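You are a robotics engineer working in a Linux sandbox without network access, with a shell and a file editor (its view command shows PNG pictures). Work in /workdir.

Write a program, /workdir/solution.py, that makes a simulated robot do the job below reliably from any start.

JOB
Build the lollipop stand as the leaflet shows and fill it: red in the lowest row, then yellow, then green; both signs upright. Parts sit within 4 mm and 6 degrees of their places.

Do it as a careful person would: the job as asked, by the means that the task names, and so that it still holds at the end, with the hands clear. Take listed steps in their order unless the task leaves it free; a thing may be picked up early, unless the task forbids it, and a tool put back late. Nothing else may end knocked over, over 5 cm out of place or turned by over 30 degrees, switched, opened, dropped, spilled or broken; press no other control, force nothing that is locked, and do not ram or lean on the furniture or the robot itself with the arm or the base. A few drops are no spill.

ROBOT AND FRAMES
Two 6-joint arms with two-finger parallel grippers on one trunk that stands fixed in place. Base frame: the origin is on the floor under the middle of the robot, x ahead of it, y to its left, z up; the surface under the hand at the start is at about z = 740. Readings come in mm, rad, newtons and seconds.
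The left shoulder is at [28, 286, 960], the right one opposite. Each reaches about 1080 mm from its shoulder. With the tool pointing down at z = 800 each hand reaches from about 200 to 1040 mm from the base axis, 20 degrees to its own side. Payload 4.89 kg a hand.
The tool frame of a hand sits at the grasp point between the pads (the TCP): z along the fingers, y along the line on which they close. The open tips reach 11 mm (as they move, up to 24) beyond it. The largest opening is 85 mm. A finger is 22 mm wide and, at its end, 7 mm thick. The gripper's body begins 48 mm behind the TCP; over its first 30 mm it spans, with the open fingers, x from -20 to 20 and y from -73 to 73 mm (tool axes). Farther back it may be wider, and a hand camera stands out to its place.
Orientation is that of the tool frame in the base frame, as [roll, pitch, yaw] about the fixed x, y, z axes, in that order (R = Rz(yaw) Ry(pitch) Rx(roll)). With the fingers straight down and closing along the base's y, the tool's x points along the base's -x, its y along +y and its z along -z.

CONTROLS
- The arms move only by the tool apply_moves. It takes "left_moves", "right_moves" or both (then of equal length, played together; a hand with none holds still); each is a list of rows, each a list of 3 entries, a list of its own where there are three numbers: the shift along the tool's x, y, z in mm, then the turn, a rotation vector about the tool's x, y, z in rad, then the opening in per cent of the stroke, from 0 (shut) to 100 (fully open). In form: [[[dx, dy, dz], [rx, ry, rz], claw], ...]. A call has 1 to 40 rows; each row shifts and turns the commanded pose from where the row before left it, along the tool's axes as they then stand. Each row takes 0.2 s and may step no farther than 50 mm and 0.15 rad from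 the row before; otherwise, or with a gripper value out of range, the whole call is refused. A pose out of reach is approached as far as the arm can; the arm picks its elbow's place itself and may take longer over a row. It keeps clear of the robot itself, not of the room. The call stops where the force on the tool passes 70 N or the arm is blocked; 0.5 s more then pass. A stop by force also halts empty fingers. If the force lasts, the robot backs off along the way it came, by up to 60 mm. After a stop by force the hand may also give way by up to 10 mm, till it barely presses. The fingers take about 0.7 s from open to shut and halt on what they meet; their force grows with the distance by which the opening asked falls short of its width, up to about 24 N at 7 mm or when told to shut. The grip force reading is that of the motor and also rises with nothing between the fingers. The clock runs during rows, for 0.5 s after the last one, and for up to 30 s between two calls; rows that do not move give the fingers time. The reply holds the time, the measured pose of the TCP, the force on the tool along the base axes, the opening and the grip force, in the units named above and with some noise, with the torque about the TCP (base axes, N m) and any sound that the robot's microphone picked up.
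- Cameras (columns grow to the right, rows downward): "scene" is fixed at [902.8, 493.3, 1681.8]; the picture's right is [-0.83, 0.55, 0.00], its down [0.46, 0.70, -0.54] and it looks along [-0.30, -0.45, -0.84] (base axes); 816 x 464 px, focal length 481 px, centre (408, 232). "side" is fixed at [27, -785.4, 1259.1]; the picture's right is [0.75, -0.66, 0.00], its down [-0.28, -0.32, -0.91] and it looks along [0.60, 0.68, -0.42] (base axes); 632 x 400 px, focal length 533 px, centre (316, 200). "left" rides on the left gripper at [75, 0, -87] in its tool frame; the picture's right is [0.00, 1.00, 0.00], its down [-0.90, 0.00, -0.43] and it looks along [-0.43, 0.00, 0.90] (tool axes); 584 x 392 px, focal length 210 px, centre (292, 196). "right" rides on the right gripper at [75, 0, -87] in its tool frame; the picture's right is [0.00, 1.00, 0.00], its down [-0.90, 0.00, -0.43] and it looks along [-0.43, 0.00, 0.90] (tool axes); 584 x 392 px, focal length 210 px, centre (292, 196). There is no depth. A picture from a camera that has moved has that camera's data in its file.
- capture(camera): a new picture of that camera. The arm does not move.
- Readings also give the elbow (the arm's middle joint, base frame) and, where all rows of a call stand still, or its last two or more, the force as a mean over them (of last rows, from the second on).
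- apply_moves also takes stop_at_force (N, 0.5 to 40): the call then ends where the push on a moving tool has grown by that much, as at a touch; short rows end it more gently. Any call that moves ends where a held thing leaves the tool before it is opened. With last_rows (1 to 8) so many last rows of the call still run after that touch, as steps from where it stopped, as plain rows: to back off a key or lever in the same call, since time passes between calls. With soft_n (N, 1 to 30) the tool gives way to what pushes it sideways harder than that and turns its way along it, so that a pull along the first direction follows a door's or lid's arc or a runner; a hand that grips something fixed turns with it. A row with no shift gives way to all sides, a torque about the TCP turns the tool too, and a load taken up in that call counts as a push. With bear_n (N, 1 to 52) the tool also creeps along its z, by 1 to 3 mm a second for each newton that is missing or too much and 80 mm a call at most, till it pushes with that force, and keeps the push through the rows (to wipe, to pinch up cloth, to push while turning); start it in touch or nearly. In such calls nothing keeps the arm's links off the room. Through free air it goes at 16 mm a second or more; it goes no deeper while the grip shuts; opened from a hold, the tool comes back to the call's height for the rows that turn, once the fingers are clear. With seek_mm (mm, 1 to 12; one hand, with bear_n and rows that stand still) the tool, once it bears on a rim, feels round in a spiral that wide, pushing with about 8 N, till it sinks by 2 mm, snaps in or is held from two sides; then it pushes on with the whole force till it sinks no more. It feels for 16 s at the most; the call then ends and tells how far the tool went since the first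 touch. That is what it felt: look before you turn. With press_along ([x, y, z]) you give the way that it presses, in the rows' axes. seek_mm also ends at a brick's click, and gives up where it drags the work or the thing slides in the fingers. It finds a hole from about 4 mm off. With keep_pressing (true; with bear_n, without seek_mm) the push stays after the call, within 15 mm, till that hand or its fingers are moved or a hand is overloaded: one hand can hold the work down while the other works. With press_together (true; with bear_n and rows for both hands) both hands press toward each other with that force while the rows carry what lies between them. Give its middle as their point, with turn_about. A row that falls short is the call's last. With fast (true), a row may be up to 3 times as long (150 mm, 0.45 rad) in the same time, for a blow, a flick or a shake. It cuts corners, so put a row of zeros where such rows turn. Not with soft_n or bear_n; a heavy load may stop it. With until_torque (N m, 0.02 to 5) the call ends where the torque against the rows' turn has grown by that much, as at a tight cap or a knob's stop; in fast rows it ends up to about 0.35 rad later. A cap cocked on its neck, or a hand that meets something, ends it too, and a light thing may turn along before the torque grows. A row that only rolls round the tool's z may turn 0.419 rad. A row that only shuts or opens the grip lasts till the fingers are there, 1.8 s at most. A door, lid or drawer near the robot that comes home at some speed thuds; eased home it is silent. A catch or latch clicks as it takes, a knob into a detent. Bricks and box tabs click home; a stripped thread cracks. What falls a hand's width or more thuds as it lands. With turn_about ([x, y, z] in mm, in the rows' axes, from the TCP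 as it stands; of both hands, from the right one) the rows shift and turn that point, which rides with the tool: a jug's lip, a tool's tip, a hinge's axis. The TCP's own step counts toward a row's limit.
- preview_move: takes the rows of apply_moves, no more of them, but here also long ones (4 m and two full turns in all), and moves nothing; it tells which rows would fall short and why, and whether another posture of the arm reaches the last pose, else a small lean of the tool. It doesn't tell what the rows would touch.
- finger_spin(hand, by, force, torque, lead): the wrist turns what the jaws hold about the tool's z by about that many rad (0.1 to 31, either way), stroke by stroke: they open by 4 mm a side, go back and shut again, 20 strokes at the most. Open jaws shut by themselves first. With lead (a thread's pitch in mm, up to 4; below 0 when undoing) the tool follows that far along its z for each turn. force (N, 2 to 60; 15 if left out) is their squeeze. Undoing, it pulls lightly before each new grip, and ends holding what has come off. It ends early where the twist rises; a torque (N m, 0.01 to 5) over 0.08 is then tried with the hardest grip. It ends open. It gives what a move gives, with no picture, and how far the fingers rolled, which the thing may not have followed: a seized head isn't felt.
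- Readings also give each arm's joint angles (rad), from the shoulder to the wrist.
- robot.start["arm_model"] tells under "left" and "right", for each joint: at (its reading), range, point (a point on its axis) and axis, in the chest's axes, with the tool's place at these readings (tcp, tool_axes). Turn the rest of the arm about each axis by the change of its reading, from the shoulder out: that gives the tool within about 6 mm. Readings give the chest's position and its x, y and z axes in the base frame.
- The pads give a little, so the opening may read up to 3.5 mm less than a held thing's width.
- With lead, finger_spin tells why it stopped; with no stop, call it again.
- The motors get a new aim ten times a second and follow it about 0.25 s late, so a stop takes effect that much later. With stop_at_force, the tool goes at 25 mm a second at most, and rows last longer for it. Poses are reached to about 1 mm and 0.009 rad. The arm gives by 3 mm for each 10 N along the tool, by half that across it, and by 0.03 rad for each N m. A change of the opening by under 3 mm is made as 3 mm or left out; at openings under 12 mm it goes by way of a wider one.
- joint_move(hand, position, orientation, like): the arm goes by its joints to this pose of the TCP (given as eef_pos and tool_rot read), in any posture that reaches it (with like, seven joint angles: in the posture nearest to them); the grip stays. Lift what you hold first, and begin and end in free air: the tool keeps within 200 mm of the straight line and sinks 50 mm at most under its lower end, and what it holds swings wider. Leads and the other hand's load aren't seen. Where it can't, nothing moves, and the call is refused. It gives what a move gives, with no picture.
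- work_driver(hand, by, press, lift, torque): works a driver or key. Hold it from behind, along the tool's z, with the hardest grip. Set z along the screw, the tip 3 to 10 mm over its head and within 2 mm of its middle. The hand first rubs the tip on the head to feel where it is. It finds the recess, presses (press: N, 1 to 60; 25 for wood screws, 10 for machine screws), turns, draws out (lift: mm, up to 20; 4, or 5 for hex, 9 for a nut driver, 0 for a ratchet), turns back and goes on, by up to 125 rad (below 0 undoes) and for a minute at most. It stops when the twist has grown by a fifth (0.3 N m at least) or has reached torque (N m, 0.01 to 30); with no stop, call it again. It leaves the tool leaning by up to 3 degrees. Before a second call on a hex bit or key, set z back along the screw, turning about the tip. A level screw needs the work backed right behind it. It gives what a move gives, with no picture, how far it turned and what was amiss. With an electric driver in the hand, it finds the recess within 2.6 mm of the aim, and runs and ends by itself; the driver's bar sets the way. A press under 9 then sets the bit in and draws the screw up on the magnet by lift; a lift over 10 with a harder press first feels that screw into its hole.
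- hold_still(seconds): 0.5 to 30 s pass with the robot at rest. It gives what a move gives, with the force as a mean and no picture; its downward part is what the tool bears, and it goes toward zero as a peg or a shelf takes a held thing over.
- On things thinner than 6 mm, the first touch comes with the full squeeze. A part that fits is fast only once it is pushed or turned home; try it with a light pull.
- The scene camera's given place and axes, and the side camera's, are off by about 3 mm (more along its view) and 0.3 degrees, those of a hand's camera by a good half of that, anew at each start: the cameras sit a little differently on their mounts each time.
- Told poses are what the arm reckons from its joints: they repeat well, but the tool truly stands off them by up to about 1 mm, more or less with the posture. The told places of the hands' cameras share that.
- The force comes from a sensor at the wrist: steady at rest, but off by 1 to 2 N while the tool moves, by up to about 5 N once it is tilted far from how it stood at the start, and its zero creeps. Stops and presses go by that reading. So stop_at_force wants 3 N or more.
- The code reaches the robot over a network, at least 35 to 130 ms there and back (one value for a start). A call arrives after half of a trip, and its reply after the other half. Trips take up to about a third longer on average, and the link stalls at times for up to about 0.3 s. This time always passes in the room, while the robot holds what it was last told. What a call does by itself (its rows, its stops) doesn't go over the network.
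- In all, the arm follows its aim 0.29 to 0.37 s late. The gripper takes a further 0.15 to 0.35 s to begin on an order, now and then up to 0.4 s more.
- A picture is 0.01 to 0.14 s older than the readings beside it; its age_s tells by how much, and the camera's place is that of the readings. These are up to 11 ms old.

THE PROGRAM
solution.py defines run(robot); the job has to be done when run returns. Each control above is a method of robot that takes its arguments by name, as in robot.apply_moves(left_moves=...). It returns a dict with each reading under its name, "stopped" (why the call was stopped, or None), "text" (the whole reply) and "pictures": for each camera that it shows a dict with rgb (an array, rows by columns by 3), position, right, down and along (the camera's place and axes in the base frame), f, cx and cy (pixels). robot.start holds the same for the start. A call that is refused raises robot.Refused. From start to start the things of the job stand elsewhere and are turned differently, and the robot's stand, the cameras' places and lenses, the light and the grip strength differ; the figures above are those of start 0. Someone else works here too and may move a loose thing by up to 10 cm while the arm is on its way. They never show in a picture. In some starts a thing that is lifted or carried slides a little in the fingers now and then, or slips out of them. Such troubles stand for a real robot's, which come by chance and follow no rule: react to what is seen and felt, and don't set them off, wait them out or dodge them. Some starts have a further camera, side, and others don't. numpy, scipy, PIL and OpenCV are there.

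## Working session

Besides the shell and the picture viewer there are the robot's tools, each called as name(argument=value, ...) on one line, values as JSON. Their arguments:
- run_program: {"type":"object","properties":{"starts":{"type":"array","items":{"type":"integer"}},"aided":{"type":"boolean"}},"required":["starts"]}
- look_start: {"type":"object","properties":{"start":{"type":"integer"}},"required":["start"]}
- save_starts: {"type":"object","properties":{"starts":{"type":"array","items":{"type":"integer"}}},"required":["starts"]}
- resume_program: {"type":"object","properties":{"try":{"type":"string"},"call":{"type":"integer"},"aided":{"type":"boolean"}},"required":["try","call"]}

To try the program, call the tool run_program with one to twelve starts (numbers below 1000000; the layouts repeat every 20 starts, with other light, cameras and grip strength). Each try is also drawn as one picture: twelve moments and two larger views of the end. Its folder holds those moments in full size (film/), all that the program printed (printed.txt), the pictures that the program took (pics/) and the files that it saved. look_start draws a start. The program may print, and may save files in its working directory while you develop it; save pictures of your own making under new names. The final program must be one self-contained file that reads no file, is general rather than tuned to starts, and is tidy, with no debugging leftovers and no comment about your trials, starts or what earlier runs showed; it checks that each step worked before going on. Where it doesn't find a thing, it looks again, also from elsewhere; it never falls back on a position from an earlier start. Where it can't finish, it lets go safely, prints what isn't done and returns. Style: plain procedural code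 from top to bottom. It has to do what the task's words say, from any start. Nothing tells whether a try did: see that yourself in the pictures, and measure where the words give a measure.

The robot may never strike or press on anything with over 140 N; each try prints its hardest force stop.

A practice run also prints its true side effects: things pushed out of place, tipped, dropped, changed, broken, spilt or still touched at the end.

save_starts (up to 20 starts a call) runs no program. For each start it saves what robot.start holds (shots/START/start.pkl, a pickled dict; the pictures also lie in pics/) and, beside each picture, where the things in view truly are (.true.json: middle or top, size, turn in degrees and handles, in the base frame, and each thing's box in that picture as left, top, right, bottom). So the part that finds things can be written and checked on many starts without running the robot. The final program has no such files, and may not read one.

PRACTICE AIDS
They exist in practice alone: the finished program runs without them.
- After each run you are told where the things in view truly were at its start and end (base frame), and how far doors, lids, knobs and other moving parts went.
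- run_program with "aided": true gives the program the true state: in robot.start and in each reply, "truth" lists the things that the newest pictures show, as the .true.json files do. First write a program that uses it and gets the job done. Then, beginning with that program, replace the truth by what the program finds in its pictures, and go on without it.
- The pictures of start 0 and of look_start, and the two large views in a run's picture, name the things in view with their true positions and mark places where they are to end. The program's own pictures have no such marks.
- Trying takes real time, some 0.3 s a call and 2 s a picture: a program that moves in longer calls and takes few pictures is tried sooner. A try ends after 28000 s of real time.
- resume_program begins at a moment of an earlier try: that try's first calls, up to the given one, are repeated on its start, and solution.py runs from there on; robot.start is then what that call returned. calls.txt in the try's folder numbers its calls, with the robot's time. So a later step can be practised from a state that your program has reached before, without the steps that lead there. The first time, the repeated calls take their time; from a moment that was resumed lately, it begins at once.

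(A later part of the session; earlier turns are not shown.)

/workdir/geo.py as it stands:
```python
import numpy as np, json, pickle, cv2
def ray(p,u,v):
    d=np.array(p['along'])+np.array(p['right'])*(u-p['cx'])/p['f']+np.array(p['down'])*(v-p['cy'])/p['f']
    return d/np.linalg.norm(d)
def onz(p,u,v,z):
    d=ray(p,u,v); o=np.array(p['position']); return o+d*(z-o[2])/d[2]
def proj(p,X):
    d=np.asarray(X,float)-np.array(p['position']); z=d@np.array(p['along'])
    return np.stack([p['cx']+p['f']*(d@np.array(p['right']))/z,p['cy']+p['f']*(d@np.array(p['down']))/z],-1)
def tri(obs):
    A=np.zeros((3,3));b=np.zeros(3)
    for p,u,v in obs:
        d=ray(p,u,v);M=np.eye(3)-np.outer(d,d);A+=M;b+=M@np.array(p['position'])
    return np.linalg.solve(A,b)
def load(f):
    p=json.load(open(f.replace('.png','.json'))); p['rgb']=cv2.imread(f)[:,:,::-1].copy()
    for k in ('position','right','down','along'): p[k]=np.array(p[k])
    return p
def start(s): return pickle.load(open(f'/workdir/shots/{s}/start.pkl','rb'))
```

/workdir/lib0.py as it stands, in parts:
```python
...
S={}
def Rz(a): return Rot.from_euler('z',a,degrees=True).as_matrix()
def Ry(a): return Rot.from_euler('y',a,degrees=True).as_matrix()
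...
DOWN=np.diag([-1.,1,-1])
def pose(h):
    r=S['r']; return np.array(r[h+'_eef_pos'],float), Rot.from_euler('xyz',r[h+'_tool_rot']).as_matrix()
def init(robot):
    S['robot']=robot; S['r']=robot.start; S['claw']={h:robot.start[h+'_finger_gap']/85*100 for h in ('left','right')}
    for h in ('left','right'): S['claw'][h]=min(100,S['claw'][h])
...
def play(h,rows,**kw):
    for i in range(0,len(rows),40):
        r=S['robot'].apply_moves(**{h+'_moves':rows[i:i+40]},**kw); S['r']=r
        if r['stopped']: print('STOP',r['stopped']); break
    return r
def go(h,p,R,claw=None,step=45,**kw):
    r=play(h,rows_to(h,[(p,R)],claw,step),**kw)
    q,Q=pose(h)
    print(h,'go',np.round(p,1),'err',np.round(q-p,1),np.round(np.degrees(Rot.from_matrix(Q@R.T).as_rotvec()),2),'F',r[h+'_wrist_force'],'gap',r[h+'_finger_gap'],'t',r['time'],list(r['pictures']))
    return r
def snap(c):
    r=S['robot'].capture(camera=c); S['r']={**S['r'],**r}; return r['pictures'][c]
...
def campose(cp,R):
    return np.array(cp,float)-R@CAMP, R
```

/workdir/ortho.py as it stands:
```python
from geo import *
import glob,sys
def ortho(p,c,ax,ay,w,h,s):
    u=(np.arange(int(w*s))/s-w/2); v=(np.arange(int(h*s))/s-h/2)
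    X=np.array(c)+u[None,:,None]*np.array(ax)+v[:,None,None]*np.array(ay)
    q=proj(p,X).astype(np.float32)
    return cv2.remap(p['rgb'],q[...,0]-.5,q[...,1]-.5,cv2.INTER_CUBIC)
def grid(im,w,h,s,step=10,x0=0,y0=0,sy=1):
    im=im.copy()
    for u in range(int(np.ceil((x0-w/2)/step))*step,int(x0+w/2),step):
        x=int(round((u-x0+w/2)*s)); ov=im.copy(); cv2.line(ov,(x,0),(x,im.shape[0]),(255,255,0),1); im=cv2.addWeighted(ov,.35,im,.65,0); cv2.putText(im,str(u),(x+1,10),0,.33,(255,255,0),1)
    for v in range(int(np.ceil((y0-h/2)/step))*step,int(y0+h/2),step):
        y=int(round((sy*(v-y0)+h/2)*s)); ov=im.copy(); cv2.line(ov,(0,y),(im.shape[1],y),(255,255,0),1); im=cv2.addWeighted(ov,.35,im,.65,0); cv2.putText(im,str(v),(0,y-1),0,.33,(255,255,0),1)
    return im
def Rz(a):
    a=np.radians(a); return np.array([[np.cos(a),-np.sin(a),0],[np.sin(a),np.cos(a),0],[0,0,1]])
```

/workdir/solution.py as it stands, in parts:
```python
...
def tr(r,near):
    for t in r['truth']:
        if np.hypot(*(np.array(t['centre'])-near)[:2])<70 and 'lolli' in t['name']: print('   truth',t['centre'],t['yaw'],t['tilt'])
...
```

View /workdir/v/a.png

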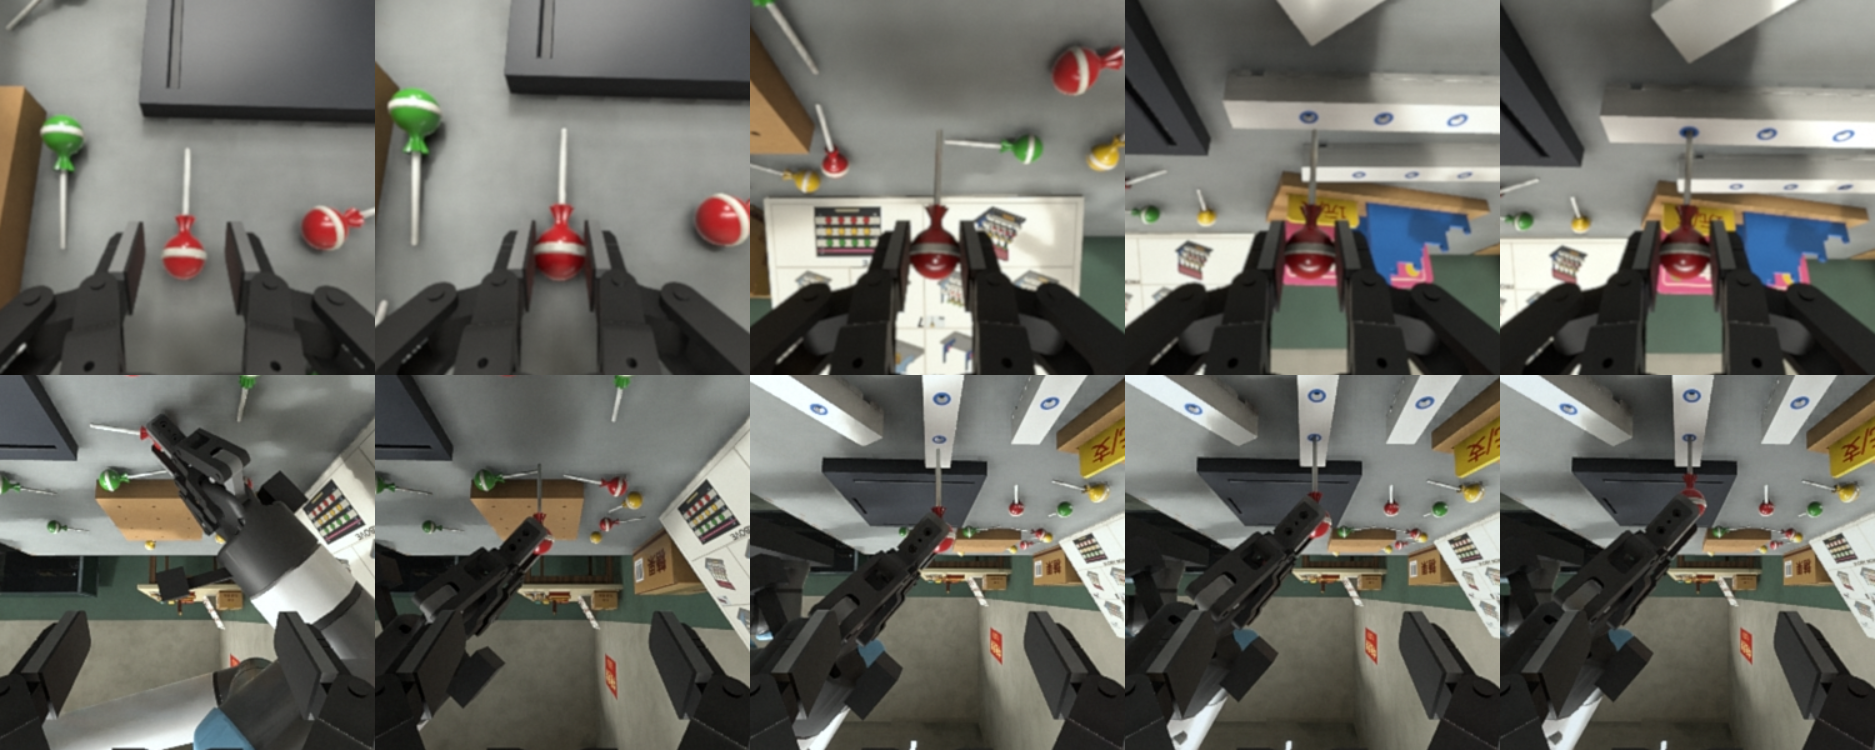

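```bash
cd /workdir
cat > exp.py <<'E'
def look(h,target,d,az,el,off=15):
    v=Rz(az)@np.array([np.cos(np.radians(el)),0,-np.sin(np.radians(el))])
    R=Rz(az)@Ry(-(90-el-25.4+off))@DOWN
    go(h,*campose(np.array(target)-v*d,R))
def grip(h,mm):
    S['claw'][h]=mm/85*100
    r=play(h,[[[0,0,0],[0,0,0],mm/85*100]]); print('grip',mm,r[h+'_finger_gap'],r[h+'_grasp_force'],r['time']); return r
def run(robot):
    init(robot)
    h='right'
    go('left',[560,250,1000],DOWN)
    go(h,[700,-130,960],Rz(90)@DOWN,claw=36/85*100)
    look('left',[700,-130,970],210,-90,5,8)
    snap('left'); print(pose(h))
    grip(h,10); snap('left')
    go(h,[700,-130,960],DOWN); snap('left')
    for d in (0.3,0.3,0.3,-0.3,-0.3,0.6,-0.6,1,-1):
        p0,R0=pose(h); play(h,[[[d,d,0],[0,0,d/200],10/85*100]]); p1,R1=pose(h); print(d,np.round(R0.T@(p1-p0),2),np.round(Rot.from_matrix(R0.T@R1).as_rotvec()*200,2))
    for i in range(3):
        p0,R0=pose(h); play(h,[[[0,0,0],[0,0,0],10/85*100]]); p1,R1=pose(h); print(0,np.round(R0.T@(p1-p0),2),np.round(Rot.from_matrix(R0.T@R1).as_rotvec()*200,2))
    for i in range(4): go(h,[680,-130,940],Rz(10)@DOWN)
E
cat lib0.py exp.py > solution.py
```

```text
(no output)
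```

run_program(starts=[4])

```text
start 4: the program ran to its end; ended at 26 s after 24 calls; force stops 0; side effects: none; picture: runs/008_start4/film.png
truly, at the start (base frame, mm): stand base middle [750.0, 35.0, 749.0], turned -90.0 degrees; stepped cheek middle [919.0, 401.0, 826.0], turned -75.0 degrees; stepped cheek middle [875.0, 389.0, 826.0], turned -75.0 degrees; price plate middle [907.0, 268.0, 767.0], turned -75.0 degrees; pink sign middle [972.0, 373.0, 793.0], turned -75.0 degrees; white rail middle [525.0, 297.0, 752.0], turned -59.0 degrees; strawberry lollipop middle [600.0, -18.0, 748.0], turned -88.0 degrees; strawberry lollipop middle [596.0, -257.0, 748.0], turned -5.0 degrees; strawberry lollipop middle [860.0, -203.0, 748.0], turned 32.0 degrees; strawberry lollipop middle [690.0, -133.0, 748.0], turned -44.0 degrees; white rail middle [727.0, 297.0, 752.0], turned -86.0 degrees; lemon lollipop middle [858.0, -436.0, 748.0], turned -87.0 degrees; lemon lollipop middle [922.0, -94.0, 748.0], turned -135.0 degrees; lemon lollipop middle [508.0, -94.0, 748.0], turned 153.0 degrees; lemon lollipop middle [932.0, -198.0, 748.0], turned 42.0 degrees; white rail middle [792.0, 373.0, 752.0], turned 96.0 degrees
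truly, at the end (base frame, mm): stand base middle [750.0, 35.0, 749.0], turned -90.0 degrees; stepped cheek middle [919.0, 401.0, 826.0], turned -75.0 degrees; stepped cheek middle [875.0, 389.0, 826.0], turned -75.0 degrees; price plate middle [907.0, 268.0, 767.0], turned -75.0 degrees; pink sign middle [972.0, 373.0, 793.0], turned -75.0 degrees; white rail middle [525.0, 297.0, 752.0], turned -59.0 degrees; strawberry lollipop middle [600.0, -18.0, 748.0], turned -88.0 degrees; strawberry lollipop middle [596.0, -257.0, 748.0], turned -5.0 degrees; strawberry lollipop middle [860.0, -203.0, 748.0], turned 32.0 degrees; strawberry lollipop middle [690.0, -133.0, 748.0], turned -44.0 degrees; white rail middle [727.0, 297.0, 752.0], turned -86.0 degrees; lemon lollipop middle [858.0, -436.0, 748.0], turned -87.0 degrees; lemon lollipop middle [922.0, -94.0, 748.0], turned -135.0 degrees; lemon lollipop middle [508.0, -94.0, 748.0], turned 153.0 degrees; lemon lollipop middle [932.0, -198.0, 748.0], turned 42.0 degrees; white rail middle [792.0, 373.0, 752.0], turned 96.0 degrees
left go [ 560  250 1000] err [-0.2  0.  -0.1] [-0.21 -0.11  0.09] F [0.5, 0.0, 0.4] gap 85.2 t 1.2 []
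right go [ 700 -130  960] err [ 0.7 -0.5 -0.2] [-0.4   0.09 -0.18] F [-0.6, -0.5, 0.1] gap 36.0 t 4.3 []
left go [ 700.   -29.8 1024.5] err [-1.3 -0.4  1.1] [-0.07  0.14 -0.34] F [0.0, -0.1, -1.2] gap 85.2 t 7.7 []
(array([ 700.5, -130.6,  960. ]), array([[-5.20358468e-03, -9.99986301e-01,  5.66627395e-04],
       [-9.99973961e-01,  5.20068559e-03, -5.00299456e-03],
       [ 4.99997917e-03, -5.92646147e-04, -9.99987324e-01]]))
grip 10 10.0 0.0 9.1
right go [ 700 -130  960] err [-0.2  0.1  0. ] [ 0.32 -0.12 -0.43] F [-0.6, 0.5, -0.1] gap 10.0 t 12.2 []
0.3 [ 0.1  0.  -0.2] [-0.   0.  -0.4]
0.3 [0.51 1.   0.1 ] [0. 0. 0.]
0.3 [0. 0. 0.] [0. 0. 0.]
-0.3 [0. 0. 0.] [0. 0. 0.]
-0.3 [0. 0. 0.] [0. 0. 0.]
0.6 [0. 0. 0.] [0. 0. 0.]
-0.6 [0. 0. 0.] [0. 0. 0.]
1 [0.7 0.8 0.1] [ 0.   -0.01  1.6 ]
-1 [-0.61 -0.79 -0.2 ] [-0.    0.01 -1.8 ]
0 [0. 0. 0.] [0. 0. 0.]
0 [0. 0. 0.] [0. 0. 0.]
0 [0. 0. 0.] [0. 0. 0.]
right go [ 680 -130  940] err [-0.1 -0.4 -0.1] [ 0.17  0.2  -0.11] F [-0.1, -0.5, -0.2] gap 10.0 t 23.4 []
right go [ 680 -130  940] err [-0.2 -0.3  0. ] [-0.32 -0.06 -0.17] F [-0.5, 0.0, 0.0] gap 10.0 t 24.2 []
right go [ 680 -130  940] err [ 0.6  0.2 -0.1] [0.17 0.21 0.4 ] F [-0.4, 0.1, 0.0] gap 10.0 t 25.1 []
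right go [ 680 -130  940] err [-0.3 -0.4  0. ] [-0.32 -0.06 -0.17] F [0.1, 0.2, 0.2] gap 10.0 t 25.9 []
```

```bash
cd /workdir; python3 - <<'E'
from ortho import *
fs=sorted(glob.glob('runs/008_start4/pics/*left.png'))[1:]
ims=[]
for f in fs:
    im=ortho(load(f),[700,-130,960+50],[1,0,0],[0,0,1],200,170,3.1)
    im=np.clip(255*(im/255.)**0.5,0,255).astype(np.uint8)
    ims.append(grid(im,200,170,3.1,y0=50))
cv2.imwrite('v/a.png',np.hstack(ims)[:,:,::-1])
E
```

```text
(no output)
```

View /workdir/v/a.png

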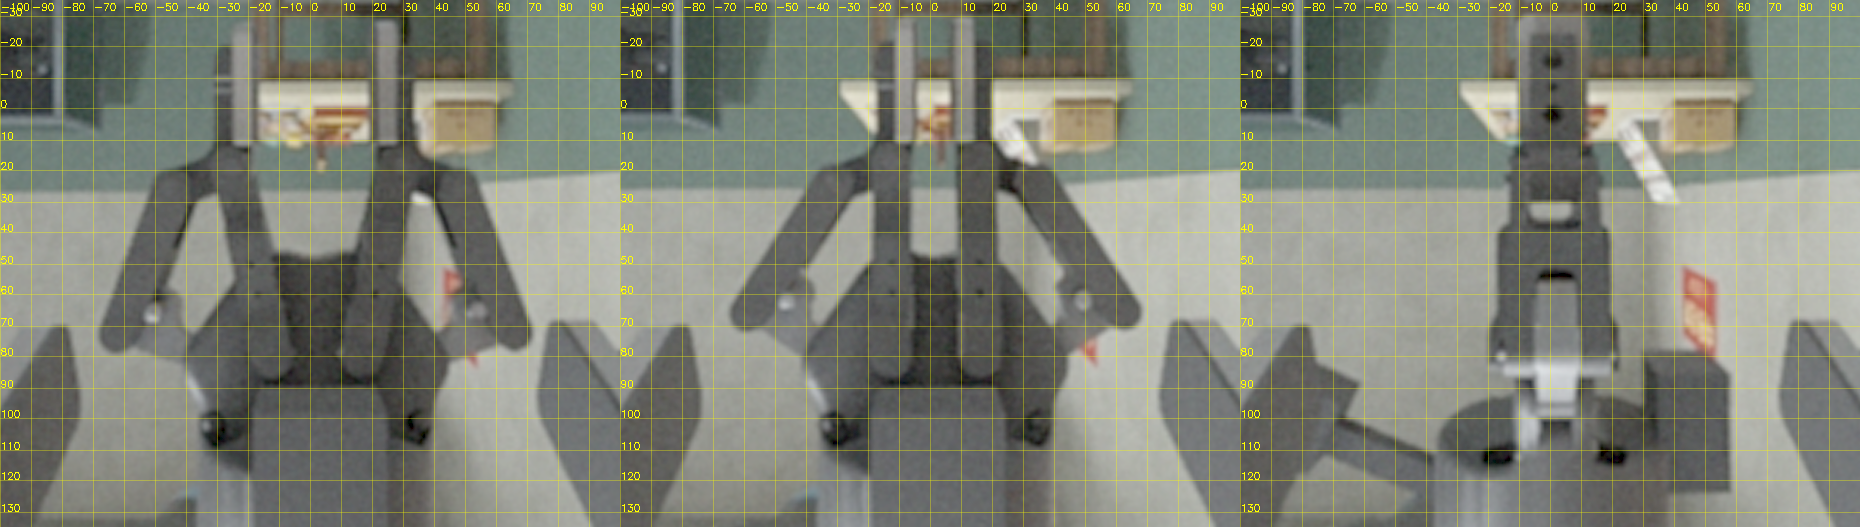

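```bash
cd /workdir
cat > p1.py <<'E'
"""Builds the lollipop stand in the leaflet's order and fills it. Lengths in mm, angles in degrees."""
import itertools

import cv2
import numpy as np
from scipy.optimize import least_squares
from scipy.spatial.transform import Rotation

# ---------------------------------------------------------------- frames

TABLE = 740.0
UP = np.array([0.0, 0.0, 1.0])


def unit(v):
    return v / np.linalg.norm(v, axis=-1, keepdims=True)


def frame(position=(0, 0, 0), rotation=np.eye(3)):
    T = np.eye(4)
    T[:3, :3], T[:3, 3] = rotation, position
    return T


def shift(x=0.0, y=0.0, z=0.0):
    return frame((x, y, z))


def turn(axis, degrees):
    i, j = {"x": (1, 2), "y": (2, 0), "z": (0, 1)}[axis]
    c, s = np.cos(np.radians(degrees)), np.sin(np.radians(degrees))
    T = np.eye(4)
    T[i, i], T[i, j], T[j, i], T[j, j] = c, -s, s, c
    return T


def nudge(six):
    """A frame from three shifts and a rotation vector in degrees."""
    return frame(six[:3], cv2.Rodrigues(np.radians(np.asarray(six[3:], float)))[0])


def inverse(T):
    return frame(-T[:3, :3].T @ T[:3, 3], T[:3, :3].T)


def carry(T, points):
    return np.asarray(points, float) @ T[:3, :3].T + T[:3, 3]


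def lying(x, y, yaw, z=TABLE):
    return shift(x, y, z) @ turn("z", yaw)


def heading(v):
    return np.degrees(np.arctan2(v[1], v[0]))


def between(a, b):
    return np.degrees(np.arccos(np.clip(np.sum(unit(a) * unit(b), axis=-1), -1, 1)))


def apart(A, B):
    """Distance and angle between two frames."""
    cosine = (np.trace(A[:3, :3].T @ B[:3, :3]) - 1) / 2
    return np.linalg.norm(A[:3, 3] - B[:3, 3]), np.degrees(np.arccos(np.clip(cosine, -1, 1)))


def box(x0, x1, y0, y1, z0, z1):
    """The eight corners of a box; 4, 2 and 1 are the neighbours of corner 0 along x, y and z."""
    return np.array(list(itertools.product((x0, x1), (y0, y1), (z0, z1))), float)


# Tool pointing down, with its camera on the +x side.
DOWN = turn("x", 180)

# ---------------------------------------------------------------- the parts
# Each part has its origin under its middle. The base's x runs from front to back; the other parts
# have x along their length (a cheek's toward its low end) and y through their thickness.

SHAPES = {
    "base": [box(-94, 94, -122, 122, 0, 18)],
    "block": [box(-75, 75, -95, 95, 0, 28)],
    "rack": [box(-63, 63, -134, 134, 0, 18)],
    "rail": [box(-118, 118, -12, 12, 0, 25)],
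    "plate": [box(-40, 40, -2, 2, 0, 38), box(-37, 37, -2, 2, 0, 42)],
    "sign": [box(-118, 118, -2, 2, 0, 83), box(-112, 112, -2, 2, 0, 89), box(-106, 106, -2, 2, 0, 95)],
    "cheek": [box(a, b, -3, 3, 0, top) for a, b, top in (
        (-72, -64.5, 160), (-59.5, -52, 160), (-72, -52, 140), (-72, -44.6, 85), (-72, -10, 78), (-19.4, -10, 85),
        (-72, -2.6, 61), (-72, 32, 54), (22.6, 32, 61), (-72, 39.4, 37), (-72, 72, 30), (64.6, 72, 37))],
}
HOLES = (-69.0, -23.0, 23.0, 69.0)
BLOCK_HOLES = np.array([(x, y, 28.0) for x in (-50, 0, 50) for y in HOLES])
RAIL_HOLES = np.array([(x, 0.0, 25.0) for x in HOLES])
BALL, STICK, STICK_RADIUS, HOLE_DEPTH = 13.0, 71.0, 2.0, 17.0

# Where the parts stand in the rack, and where they belong on the base.
IN_RACK = {
    "cheek 1": lying(-45, 40, 90, 6), "cheek 2": lying(1, 40, 90, 6),
    "plate": lying(-45, -85, 90, 6), "sign": lying(45, 0, 90, 6),
}
CHEEK_SEATS = [lying(9, y, 180, 6) for y in (-100, 100)]
PLATE_SEAT = lying(-81, 0, 90, 6)
RAIL_SEATS = [lying(x, 0, 90, z) for x, z in ((-43, 31), (-1, 55), (41, 79))]
SIGN_SEAT = lying(71, 0, 90, 146)
ROWS = (("green", 2), ("yellow", 1), ("red", 0))


def kind_of(name):
    return name.split()[0]


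def solids(name, T):
    return [carry(T, piece) for piece in SHAPES[kind_of(name)]]


# ---------------------------------------------------------------- the hand

def tip_reach(gap):
    """How far the finger tips stand beyond the TCP at an opening."""
    return np.sqrt(57.15 ** 2 - (gap / 2 - 4.9) ** 2) - 32.4


def hand_outline(gap):
    """Convex pieces, in the tool frame, that cover the hand as its own camera sees it."""
    face, tip = gap / 2, tip_reach(gap)
    pieces = [box(-21, 21, -42, 42, -80, -47)]
    for side in (-1, 1):
        pad = box(-11, 11, face, face + 12, tip - 38, tip)
        link = np.vstack([box(-15, 15, face - 3, face + 33, tip - 52, tip - 38), box(-20, 20, 5, 72, -80, -60)])
        pieces += [pad * [1, side, 1], link * [1, side, 1]]
    return pieces
E
cat > p3.py <<'E'

# ---------------------------------------------------------------- pictures

def ramp(value, low, high):
    return np.clip((value - low) / (high - low), 0, 1)


def project(view, points):
    """Pixel places and depths of points."""
    local = (np.asarray(points, float) - view["at"][:3, 3]) @ view["at"][:3, :3]
    depth = local[..., 2]
    return local[..., :2] * (view["f"] / np.maximum(depth, 4.0))[..., None] + view["centre"], depth


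def ray(view, pixel):
    return unit(view["at"][:3, :3] @ np.append((pixel - view["centre"]) / view["f"], 1.0))


def sample(image, pixels, outside=0.0):
    flat = np.asarray(pixels, np.float32).reshape(-1, 2)
    wide = np.resize(flat, (len(flat) // 1024 + 1, 1024, 2))
    values = cv2.remap(image, wide, None, cv2.INTER_LINEAR, borderValue=outside)
    return values.reshape((-1,) + image.shape[2:])[:len(flat)].reshape(np.shape(pixels)[:-1] + image.shape[2:])


def free_of(view, pieces, grow=2):
    """A mask that is 1 where none of the convex pieces is in the picture."""
    mask = np.ones(view["rgb"].shape[:2], np.uint8)
    for piece in pieces:
        pixels, depth = project(view, piece)
        if depth.max() > 4:
            cv2.fillConvexPoly(mask, cv2.convexHull(np.round(pixels).astype(np.int32)), 0)
    return cv2.erode(mask, np.ones((2 * grow + 1,) * 2, np.uint8)).astype(np.float32)


def table_tint(views):
    """The colour of the grey table as a camera shows it."""
    spots = np.array(list(itertools.product(range(350, 760, 10), range(-450, 460, 10), [TABLE])))
    colours = np.vstack([sample(v["rgb"], project(v, spots)[0])[sample(v["open"], project(v, spots)[0]) > 0.99] for v in views])
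    colours = colours[(colours.max(1) < 245) & (colours.min(1) > 60)]
    tint = np.median(colours / colours.mean(1, keepdims=True), axis=0)
    return tint.astype(np.float32)


def channel(view, name):
    """A colour measure of a picture: 'is ...' is a share from 0 to 1, the others are plain differences."""
    if name not in view["channels"]:
        r, g, b = cv2.split(view["rgb"])
        top = np.maximum(np.maximum(r, g), b) + 20
        measures = {
            "red": lambda: r - np.maximum(g, b),
            "yellow": lambda: np.minimum(r, g) - b - 0.5 * np.maximum(r - g, 0),
            "green": lambda: g - np.maximum(r, b),
            "blue": lambda: b - r,
            "pink": lambda: np.minimum(r, b) - g + 0.3 * (r - g),
            "wood": lambda: r - b,
            "light": lambda: (r + g + b) / 3,
            "dark": lambda: -(r + g + b) / 3,
            "white": lambda: np.minimum(np.minimum(r, g), b),
            "shade": lambda: -np.log((r + g + b) / 3 + 10),
            "is red": lambda: ramp(channel(view, "red") / top, 0.33, 0.5),
            "is yellow": lambda: ramp(channel(view, "yellow") / top, 0.2, 0.34),
            "is green": lambda: ramp(channel(view, "green") / top, 0.17, 0.32),
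            "is blue": lambda: ramp(channel(view, "blue") / top, 0.25, 0.45),
            "is pink": lambda: ramp((np.minimum(r, b) - g) / top, 0.05, 0.14),
            "is wood": lambda: ramp(channel(view, "wood") / top, 0.15, 0.3) * ramp((g - b) / top, 0.04, 0.12) * ramp((r - g) / top, 0.02, 0.08),
            "is ring": lambda: ramp(channel(view, "blue") / top, 0.0, 0.3),
        }
        view["channels"][name] = measures[name]().astype(np.float32)
    return view["channels"][name]


# ---------------------------------------------------------------- coarse search over the table

WORK_AREA = (220, 1100, -760, 640)


def plan_map(views, name, z, area, cell):
    """A channel as it lies on the level z, averaged over the pictures that show the spot; and their count."""
    x, y = np.meshgrid(np.arange(area[0], area[1], cell), np.arange(area[2], area[3], cell), indexing="ij")
    points = np.stack([x, y, np.full(x.shape, z)], -1)
    total, count = np.zeros(x.shape, np.float32), np.zeros(x.shape, np.float32)
    for view in views:
        pixels, depth = project(view, points)
        seen = (sample(view["open"], pixels) > 0.99) & (depth > 30)
        total += seen * sample(channel(view, name), pixels)
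        count += seen
    return total / np.maximum(count, 1), count


def search(views, probes, yaws, area=WORK_AREA, cell=3.0, count=1, spacing=40.0):
    """The best places of a pattern lying on the table, as (score, frame).

    A probe is (channel, height, points, reference points or None, cap); it adds the channel's mean at the
    points, less that at the reference points, up to the cap.
    """
    rim = int(160 / cell)
    maps = {}
    for name, z, *_ in probes:
        if (name, z) not in maps:
            values, seen = plan_map(views, name, TABLE + z, area, cell)
            maps[name, z] = np.pad(np.where(seen > 0, values, np.nan), rim, constant_values=np.nan)
    rows, columns = values.shape

    def mean_at(image, points, yaw):
        steps = np.round(np.asarray(points) @ turn("z", yaw)[:2, :2].T / cell).astype(int) + rim
        return sum(image[i:i + rows, j:j + columns] for i, j in steps) / len(steps)

    best, best_yaw = np.full((rows, columns), -9.0, np.float32), np.zeros((rows, columns))
    for yaw in yaws:
        score = 0
        for name, z, points, reference, cap in probes:
            value = mean_at(maps[name, z], points, yaw)
            if reference is not None:
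                value = value - mean_at(maps[name, z], reference, yaw)
            score = score + np.nan_to_num(np.clip(value / cap, -1, 1)) / len(probes)
        best_yaw[score > best] = yaw
        best = np.maximum(best, score)
    best, found = best + 0.2 * (cv2.blur(best, (3, 3)) - best), []
    for _ in range(count):
        i, j = np.unravel_index(np.argmax(best), best.shape)
        found.append((float(best[i, j]), lying(area[0] + i * cell, area[2] + j * cell, best_yaw[i, j])))
        cv2.circle(best, (int(j), int(i)), int(spacing / cell), -9, -1)
    return found


def rim_probes(name, half_x, half_y, z, cap, depth=6):
    """Probes that compare the inside of a rectangle with its outside, all along its rim."""
    probes = []
    for side in (-1, 1):
        for share in (-0.8, -0.27, 0.27, 0.8):
            probes.append((name, z, [(side * (half_x - depth), share * half_y)], [(side * (half_x + depth), share * half_y)], cap))
            probes.append((name, z, [(share * half_x, side * (half_y - depth))], [(share * half_x, side * (half_y + depth))], cap))
    return probes


def rail_probes():
    probes = []
    for x in HOLES:
        probes.append(("is ring", 25, [(x - 3, 0), (x + 3, 0), (x, -3), (x, 3)], [(x - 15, 0), (x + 15, 0)], 0.4))
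        probes.append(("shade", 25, [(x, 0)], [(x - 15, 0), (x + 15, 0)], 0.3))
    for x in (-100, 100):
        probes.append(("light", 25, [(x, -5), (x, 5)], [(x, -19), (x, 19)], 60))
    return probes


def rack_probes(names):
    marks = {"cheek": ("is blue", ((25, (-62, -20, 20, 62)), (65, (-62, -25)), (140, (-62,)))),
             "plate": ("is yellow", ((34, (-34, 0, 34)),)),
             "sign": ("is pink", ((88, (-100, -50, 0, 50, 100)), (22, (-110, 110))))}
    probes = rim_probes("is wood", 63, 134, 18, 1.0, 9)[::3]
    for name in names:
        colour, levels = marks[kind_of(name)]
        for z, spots in levels:
            probes += [(colour, z + 6, carry(IN_RACK[name], [(x, 0, 0)])[:, :2], None, 1.0) for x in spots]
    return probes


# ---------------------------------------------------------------- fitting outlines and dots

def outline_samples(view, pieces):
    """Points on the outline of a union of convex pieces, with the outward direction in the picture."""
    hulls, points, normals = [], [], []
    for piece in pieces:
        pixels = project(view, piece)[0]
        order = cv2.convexHull(pixels.astype(np.float32), returnPoints=False)[:, 0]
        a, b = pixels[order], pixels[np.roll(order, -1)]
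        outward = unit((b - a)[:, ::-1] * [1, -1] + 1e-9)
        hulls.append((a, outward))
        for k, (i, j) in enumerate(zip(order, np.roll(order, -1))):
            n = int(min(np.linalg.norm(b[k] - a[k]) / 3, 60))
            share = (np.arange(n)[:, None] + 1) / (n + 1)
            points.append(piece[i] + share * (piece[j] - piece[i]))
            normals.append(np.tile(outward[k], (n, 1)))
    points, normals = np.vstack(points), np.vstack(normals)
    pixels, depth = project(view, points)
    keep = depth > 25
    for a, outward in hulls:
        keep &= (((pixels + 0.4 * normals)[:, None] - a) * outward).sum(-1).max(1) > 0
    return points[keep], normals[keep]


def find_edges(image, mask, pixels, normals, reach, least):
    """Where the image falls off along each normal: the places, and flags for 'in sight' and 'found'."""
    steps = np.arange(-reach - 1.5, reach + 1.6, 0.5)
    lines = pixels[:, None] + steps[:, None] * normals[:, None]
    along = normals[:, None, ::-1] * [1, -1]
    profile = sum(sample(image, lines + k * along) for k in (-0.8, 0, 0.8)) / 3
    clear = sample(mask, lines) > 0.99
    fall = np.where(clear[:, :-4] & clear[:, 4:], profile[:, :-4] - profile[:, 4:], 0)
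    middle = steps[2:-2]
    peak = np.argmax((fall * (1 - 0.4 * np.abs(middle) / reach))[:, 1:-1], axis=1) + 1
    low, top, high = (fall[np.arange(len(peak)), peak + k] for k in (-1, 0, 1))
    offset = middle[peak] + np.clip(0.25 * (low - high) / np.minimum(low - 2 * top + high, -1e-6), -0.5, 0.5)
    in_sight = clear[:, np.abs(steps) <= 2.5].all(1)
    return pixels + offset[:, None] * normals, in_sight, in_sight & (top > least) & (top >= np.maximum(low, high))


def fit_outline(views, pieces, T, name, spread, hidden=(), reaches=(8, 4, 2.5), least=10.0):
    """Moves a shape so that its outline meets the edges in the pictures.

    spread says how far each of the six freedoms of its frame may be off (0: fixed).
    Returns the frame and the share of the visible outline that was met.
    """
    spread = np.asarray(spread, float)
    free = spread > 0
    masks = [view["open"] * free_of(view, hidden) for view in views]

    def moved(x):
        six = np.zeros(6)
        six[free] = x[:-1] * spread[free]
        return T @ nudge(six)

    x = np.zeros(free.sum() + 1)
    for reach in reaches:
        now, matches, total = moved(x), [], 0
        for view, mask in zip(views, masks):
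            points, normals = outline_samples(view, [carry(now, piece) for piece in pieces])
            if len(points):
                edges, in_sight, found = find_edges(channel(view, name), mask, project(view, points)[0], normals, reach, least)
                matches.append((view, carry(inverse(now), points[found]), normals[found], edges[found]))
                total += in_sight.sum()
        if sum(len(match[1]) for match in matches) < 8:
            return T, 0.0

        def misses(x):
            now = moved(x)
            return np.concatenate([((project(v, carry(now, p))[0] - e) * n).sum(1) + 0.15 * x[-1] for v, p, n, e in matches] + [x])

        x = least_squares(misses, x, loss="cauchy", f_scale=reach / 5, max_nfev=20).x
    return moved(x), float((np.abs(misses(x)[:-len(x)]) < 1.0).sum() / total)


def find_dot(view, name, centre, radius, reach, mask):
    """The pixel at the middle of a level round mark near a point, or None."""
    grid = np.arange(-radius - reach - 3, radius + reach + 3.1, 0.5)
    x, y = np.meshgrid(grid, grid, indexing="ij")
    pixels = project(view, centre + np.stack([x, y, 0 * x], -1))[0]
    patch, clear = sample(channel(view, name), pixels), sample(mask, pixels) > 0.99
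    n = int(2 * radius + 5)
    distance = np.hypot(*np.mgrid[-n:n + 1, -n:n + 1]) / 2
    mark = np.clip(radius + 0.5 - distance, 0, 1)
    if name == "blue":
        mark *= np.clip(distance - 0.6 * radius + 0.5, 0, 1)
    match = cv2.matchTemplate(patch, cv2.GaussianBlur(mark, (0, 0), 1.5).astype(np.float32), cv2.TM_CCOEFF_NORMED)
    i, j = np.unravel_index(np.argmax(match), match.shape)
    inside = 0 < i < len(match) - 1 and 0 < j < len(match) - 1
    if not inside or match[i, j] < 0.6 or not clear[i + 3:i + 2 * n - 2, j + 3:j + 2 * n - 2].all():
        return None
    fine = [0.25 * (a - c) / min(a - 2 * b + c, -1e-6) for a, b, c in (match[i - 1:i + 2, j], match[i, j - 1:j + 2])]
    return project(view, centre + [grid[i + n] + fine[0], grid[j + n] + fine[1], 0])[0]


def fit_dots(views, dots, T, name, radius, spread, hidden=(), reach=7.0):
    """Moves a frame so that its dots meet the marks in the pictures; returns it and how many were met."""
    spread = np.asarray(spread, float)
    matches = []
    for view in views:
        mask = view["open"] * free_of(view, hidden, 1)
        for dot in dots:
            pixel = find_dot(view, name, carry(T, dot), radius, reach, mask)
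            if pixel is not None:
                matches.append((view, dot, pixel))
    if not matches:
        return T, 0

    def misses(x):
        now = T @ nudge(x * spread)
        return np.concatenate([project(view, carry(now, dot))[0] - pixel for view, dot, pixel in matches] + [0.3 * x])

    x = least_squares(misses, np.zeros(6), loss="soft_l1", f_scale=0.5, max_nfev=30).x
    return T @ nudge(x * spread), int((np.linalg.norm(misses(x)[:-6].reshape(-1, 2), axis=1) < 1.5).sum())
E
cat > off.py <<'E'
# offline helpers
import json,glob,sys,time
for f in ('p1.py','p3.py'): exec(open('/workdir/'+f).read())
MOUNT=frame((75.6,0,-87.5),np.array([[0,1,0],[-0.9035,0,-0.4286],[-0.4286,0,0.9035]]).T)
def loadv(f,gap=85.2):
    p=json.load(open(f.replace('.png','.json')))
    u,_,w=np.linalg.svd(np.array([p['right'],p['down'],p['along']]).T)
    v=dict(rgb=cv2.imread(f)[:,:,::-1].astype(np.float32),at=frame(p['position'],u@w),f=p['f'],centre=np.array([p['cx'],p['cy']])-0.5,channels={},file=f)
    v['tool']=v['at']@inverse(MOUNT)
    v['open']=free_of(v,[carry(v['tool'],q) for q in hand_outline(gap)],4)
    return v
def survey(s):
    D=glob.glob(f'/workdir/runs/00[56]_start{s}/pics')[0]; V={}
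    for h in ('left','right'):
        V[h]=[loadv(f) for f in sorted(glob.glob(D+f'/*{h}.png'))[1:]]
        t=table_tint(V[h])
        for v in V[h]: v['rgb']=v['rgb']/t
    return V
def truth(s): return json.load(open(f'/workdir/shots/{s}/pics/000_scene.true.json'))['things']
def wrap(a,m=360): return (a+m/2)%m-m/2
def show(v,pieces=(),pts=(),sc=1):
    im=np.clip(v['rgb']*(0.6+0.4*v['open'][...,None]),0,255).astype(np.uint8)[:,:,::-1].copy()
    im=cv2.resize(im,None,fx=sc,fy=sc,interpolation=cv2.INTER_CUBIC)
    for P in pieces:
        q,n=outline_samples(v,P)
        for a in project(v,q)[0]: cv2.circle(im,tuple(int(k) for k in (a+.5)*sc),0,(255,0,255),1)
    for p in pts: cv2.circle(im,tuple(int(k) for k in np.clip((project(v,p)[0]+.5)*sc,-9999,9999)),1,(255,255,0),-1)
    return im
E
cat > t1.py <<'E'
from off import *
FLAT=[20,20,0,0,0,5]
for s in range(20):
    V=survey(s); A=V['left']+V['right']; tr=truth(s); t0=time.time()
    (sc,B),(sc2,_)=search(A,rim_probes('shade',94,122,18,0.5),range(0,180,3),count=2,spacing=150)
    B,q=fit_outline(A,SHAPES['base'],B,'dark',FLAT)
    t=tr[0]; o=f"{s} base {sc:.2f}/{sc2:.2f} q{q:.2f} {np.round(B[:2,3]-t['centre'][:2],1)} {wrap(heading(B[:,0])-90-t['yaw'],180):.1f}"
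    R=search(A,rail_probes(),range(0,180,3),count=6,spacing=20); o+=' rails'
    for sc,T in R:
        T,n=fit_dots(A,RAIL_HOLES,T,'blue',6,FLAT)
        d=min(np.linalg.norm(T[:2,3]-t['centre'][:2]) for t in tr if t['name']=='white rail'); o+=f' {sc:.2f}:{n}:{d:.0f}'
    (sc,K),(sc2,_)=search(A,rack_probes(IN_RACK),range(0,360,4),cell=4,count=2)
    K,q=fit_outline(A,solids('cheek',IN_RACK['cheek 1'])+solids('cheek',IN_RACK['cheek 2']),K,'blue',FLAT)
    t=[t for t in tr if t['name']=='pink sign'][0]
    o+=f" rack {sc:.2f}/{sc2:.2f} q{q:.2f} {np.round((K@IN_RACK['sign'])[:2,3]-t['centre'][:2],1)} {wrap(heading(K[:,0])-90-t['yaw']):.1f}"
    (sc,K),(sc2,_)=search(A,rim_probes('is wood',75,95,28,1,9),range(0,180,4),cell=4,count=2,spacing=100)
    K,n=fit_dots(A,BLOCK_HOLES,K,'shade',2.5,FLAT,reach=10)
    o+=f" block {sc:.2f}/{sc2:.2f} {n} {np.round(K[:2,3],1)} {wrap(heading(K[:,0]),180):.1f} t{time.time()-t0:.1f}"
    print(o)
E
python3 t1.py
```

```text
0 base 0.75/0.44 q0.64 [-0.5 -2.5] 0.3 rails 0.98:15:2 0.98:8:2 0.98:8:2 0.67:6:45 0.64:6:48 0.63:11:44 rack 0.64/0.42 q0.38 [-0.6 -2.7] 0.1 block 0.91/0.40 49 [ 662.5 -296.8] -0.1 t2.4
1 base 0.79/0.40 q0.52 [1.3 2.2] -0.0 rails 0.96:14:3 0.95:10:3 0.91:8:3 0.65:8:44 0.60:0:226 0.60:8:48 rack 0.73/0.42 q0.30 [2.7 2.2] -0.8 block 0.88/0.41 41 [ 612.7 -242. ] -0.3 t2.3
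2 base 0.87/0.46 q0.31 [  4.4 -20.9] -0.4 rails 0.96:4:2 0.95:6:3 0.91:7:2 0.72:0:174 0.67:3:48 0.66:0:197 rack 0.63/0.37 q0.26 [7.3 3.5] -0.5 block 0.88/0.38 35 [ 714.7 -196.5] -0.1 t2.3
3 base 0.63/0.45 q0.71 [-0.1 -0.2] -0.4 rails 0.99:11:1 0.99:6:0 0.98:7:0 0.68:9:45 0.67:8:47 0.66:5:46 rack 0.62/0.39 q0.46 [-0.7 -0.5] 0.0 block 0.91/0.43 61 [ 612.5 -195.2] 0.1 t2.3
4 base 0.76/0.43 q0.68 [-0.9  2. ] 0.2 rails 0.93:14:3 0.92:10:3 0.88:11:4 0.80:0:235 0.76:0:162 0.69:0:192 rack 0.80/0.48 q0.24 [0.4 2.8] -0.0 block 0.90/0.38 47 [ 762.7 -243.7] 0.2 t2.2
5 base 0.80/0.44 q0.51 [-0.8 -0.4] -0.0 rails 0.99:8:1 0.99:6:1 0.98:12:1 0.67:6:45 0.65:4:47 0.65:9:45 rack 0.63/0.39 q0.26 [1.7 1.5] 1.0 block 0.92/0.41 39 [ 614.1 -294. ] -0.0 t2.2
6 base 0.80/0.49 q0.57 [0.7 0.7] -0.2 rails 0.99:9:1 0.99:5:1 0.98:14:1 0.72:4:46 0.71:3:46 0.70:7:47 rack 0.73/0.48 q0.23 [ 0.1 -3.7] -0.8 block 0.87/0.49 45 [ 663.2 -394.3] -0.2 t2.2
7 base 0.70/0.52 q0.62 [ 0.4 -1.2] 0.3 rails 0.98:12:1 0.97:12:1 0.96:7:1 0.66:9:46 0.65:9:47 0.65:8:46 rack 0.76/0.45 q0.36 [ 2.2 -0.4] -0.3 block 0.89/0.44 43 [ 663.1 -345.9] -0.2 t2.2
8 base 0.76/0.44 q0.55 [-0.3  0.2] -0.3 rails 0.98:9:2 0.98:2:3 0.98:6:3 0.70:4:89 0.69:3:48 0.67:2:49 rack 0.70/0.47 q0.27 [-1.6 -1.3] -0.9 block 0.94/0.48 28 [ 610.  -345.2] -0.0 t2.3
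9 base 0.86/0.49 q0.28 [  0.5 -22.8] -0.1 rails 0.97:7:2 0.89:8:2 0.87:8:2 0.69:6:45 0.65:6:48 0.63:5:44 rack 0.49/0.31 q0.28 [-0.1 -3. ] 1.9 block 0.89/0.43 57 [ 613.6 -197.5] 0.1 t2.3
10 base 0.66/0.45 q0.37 [ 1.3 -0.4] 0.2 rails 0.98:13:1 0.92:8:2 0.92:11:2 0.73:0:147 0.67:0:94 0.66:12:45 rack 0.71/0.40 q0.30 [ 0.8 -3.4] -0.9 block 0.90/0.46 45 [ 615.4 -344. ] 0.1 t2.3
11 base 0.88/0.47 q0.48 [ 2.2 -0.2] 0.0 rails 0.99:14:3 0.97:8:3 0.96:13:3 0.66:11:48 0.66:10:44 0.62:6:45 rack 0.64/0.36 q0.28 [ 2.7 -1.7] 0.5 block 0.86/0.40 27 [ 665.6 -244. ] -0.1 t2.4
12 base 0.79/0.48 q0.62 [0.9 0.8] -0.2 rails 0.99:15:2 0.98:12:2 0.98:10:2 0.73:7:47 0.68:12:47 0.67:8:45 rack 0.76/0.42 q0.37 [1.8 0.7] 0.5 block 0.90/0.43 47 [ 614.  -395.3] 0.0 t2.4
13 base 0.76/0.50 q0.38 [ -8.9 -17.1] -0.3 rails 0.99:16:2 0.99:8:1 0.99:15:2 0.73:6:45 0.72:6:47 0.71:12:46 rack 0.74/0.45 q0.34 [-1.1 -2.9] -0.6 block 0.86/0.41 49 [ 611.3 -294.2] -0.0 t2.3
14 base 0.83/0.45 q0.38 [ -1.4 -19.9] -0.3 rails 0.99:5:1 0.98:9:2 0.96:4:2 0.70:5:46 0.67:4:46 0.66:6:47 rack 0.73/0.45 q0.22 [0.1 3.3] 1.3 block 0.91/0.41 51 [ 611.9 -295.4] -0.1 t2.3
15 base 0.77/0.43 q0.39 [0.1 2.9] -0.3 rails 0.97:5:4 0.97:4:4 0.97:8:3 0.69:3:48 0.67:4:89 0.67:5:43 rack 0.59/0.40 q0.27 [ 0.7 -0. ] 0.2 block 0.94/0.47 42 [ 611.3 -392.5] -0.3 t2.2
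16 base 0.81/0.46 q0.43 [0.5 1.4] 0.4 rails 0.97:1:2 0.95:8:1 0.95:8:1 0.77:0:194 0.65:0:206 0.65:6:47 rack 0.85/0.47 q0.20 [0.2 1.5] 0.3 block 0.90/0.40 45 [ 611.8 -292.9] -0.0 t2.2
17 base 0.82/0.44 q0.49 [-1.9 -1.7] 0.7 rails 0.96:5:4 0.93:9:3 0.85:8:3 0.64:4:48 0.63:6:45 0.63:4:45 rack 0.69/0.41 q0.32 [-1.5 -0.1] 0.1 block 0.93/0.41 51 [ 610.8 -296.3] 0.2 t2.3
18 base 0.84/0.46 q0.51 [ 0.2 -1.5] -0.2 rails 0.98:12:1 0.98:8:1 0.94:12:0 0.67:9:46 0.66:9:47 0.66:9:46 rack 0.68/0.43 q0.27 [ 1.5 -0.9] 0.3 block 0.90/0.45 46 [ 611.8 -347.9] -0.1 t2.3
19 base 0.81/0.42 q0.55 [0.4 2.4] 0.0 rails 0.98:8:1 0.97:5:0 0.96:9:0 0.69:6:47 0.69:7:46 0.67:8:46 rack 0.75/0.42 q0.28 [ 1.  -0.5] 0.0 block 0.92/0.46 44 [ 612.7 -194.2] 0.1 t2.3
```

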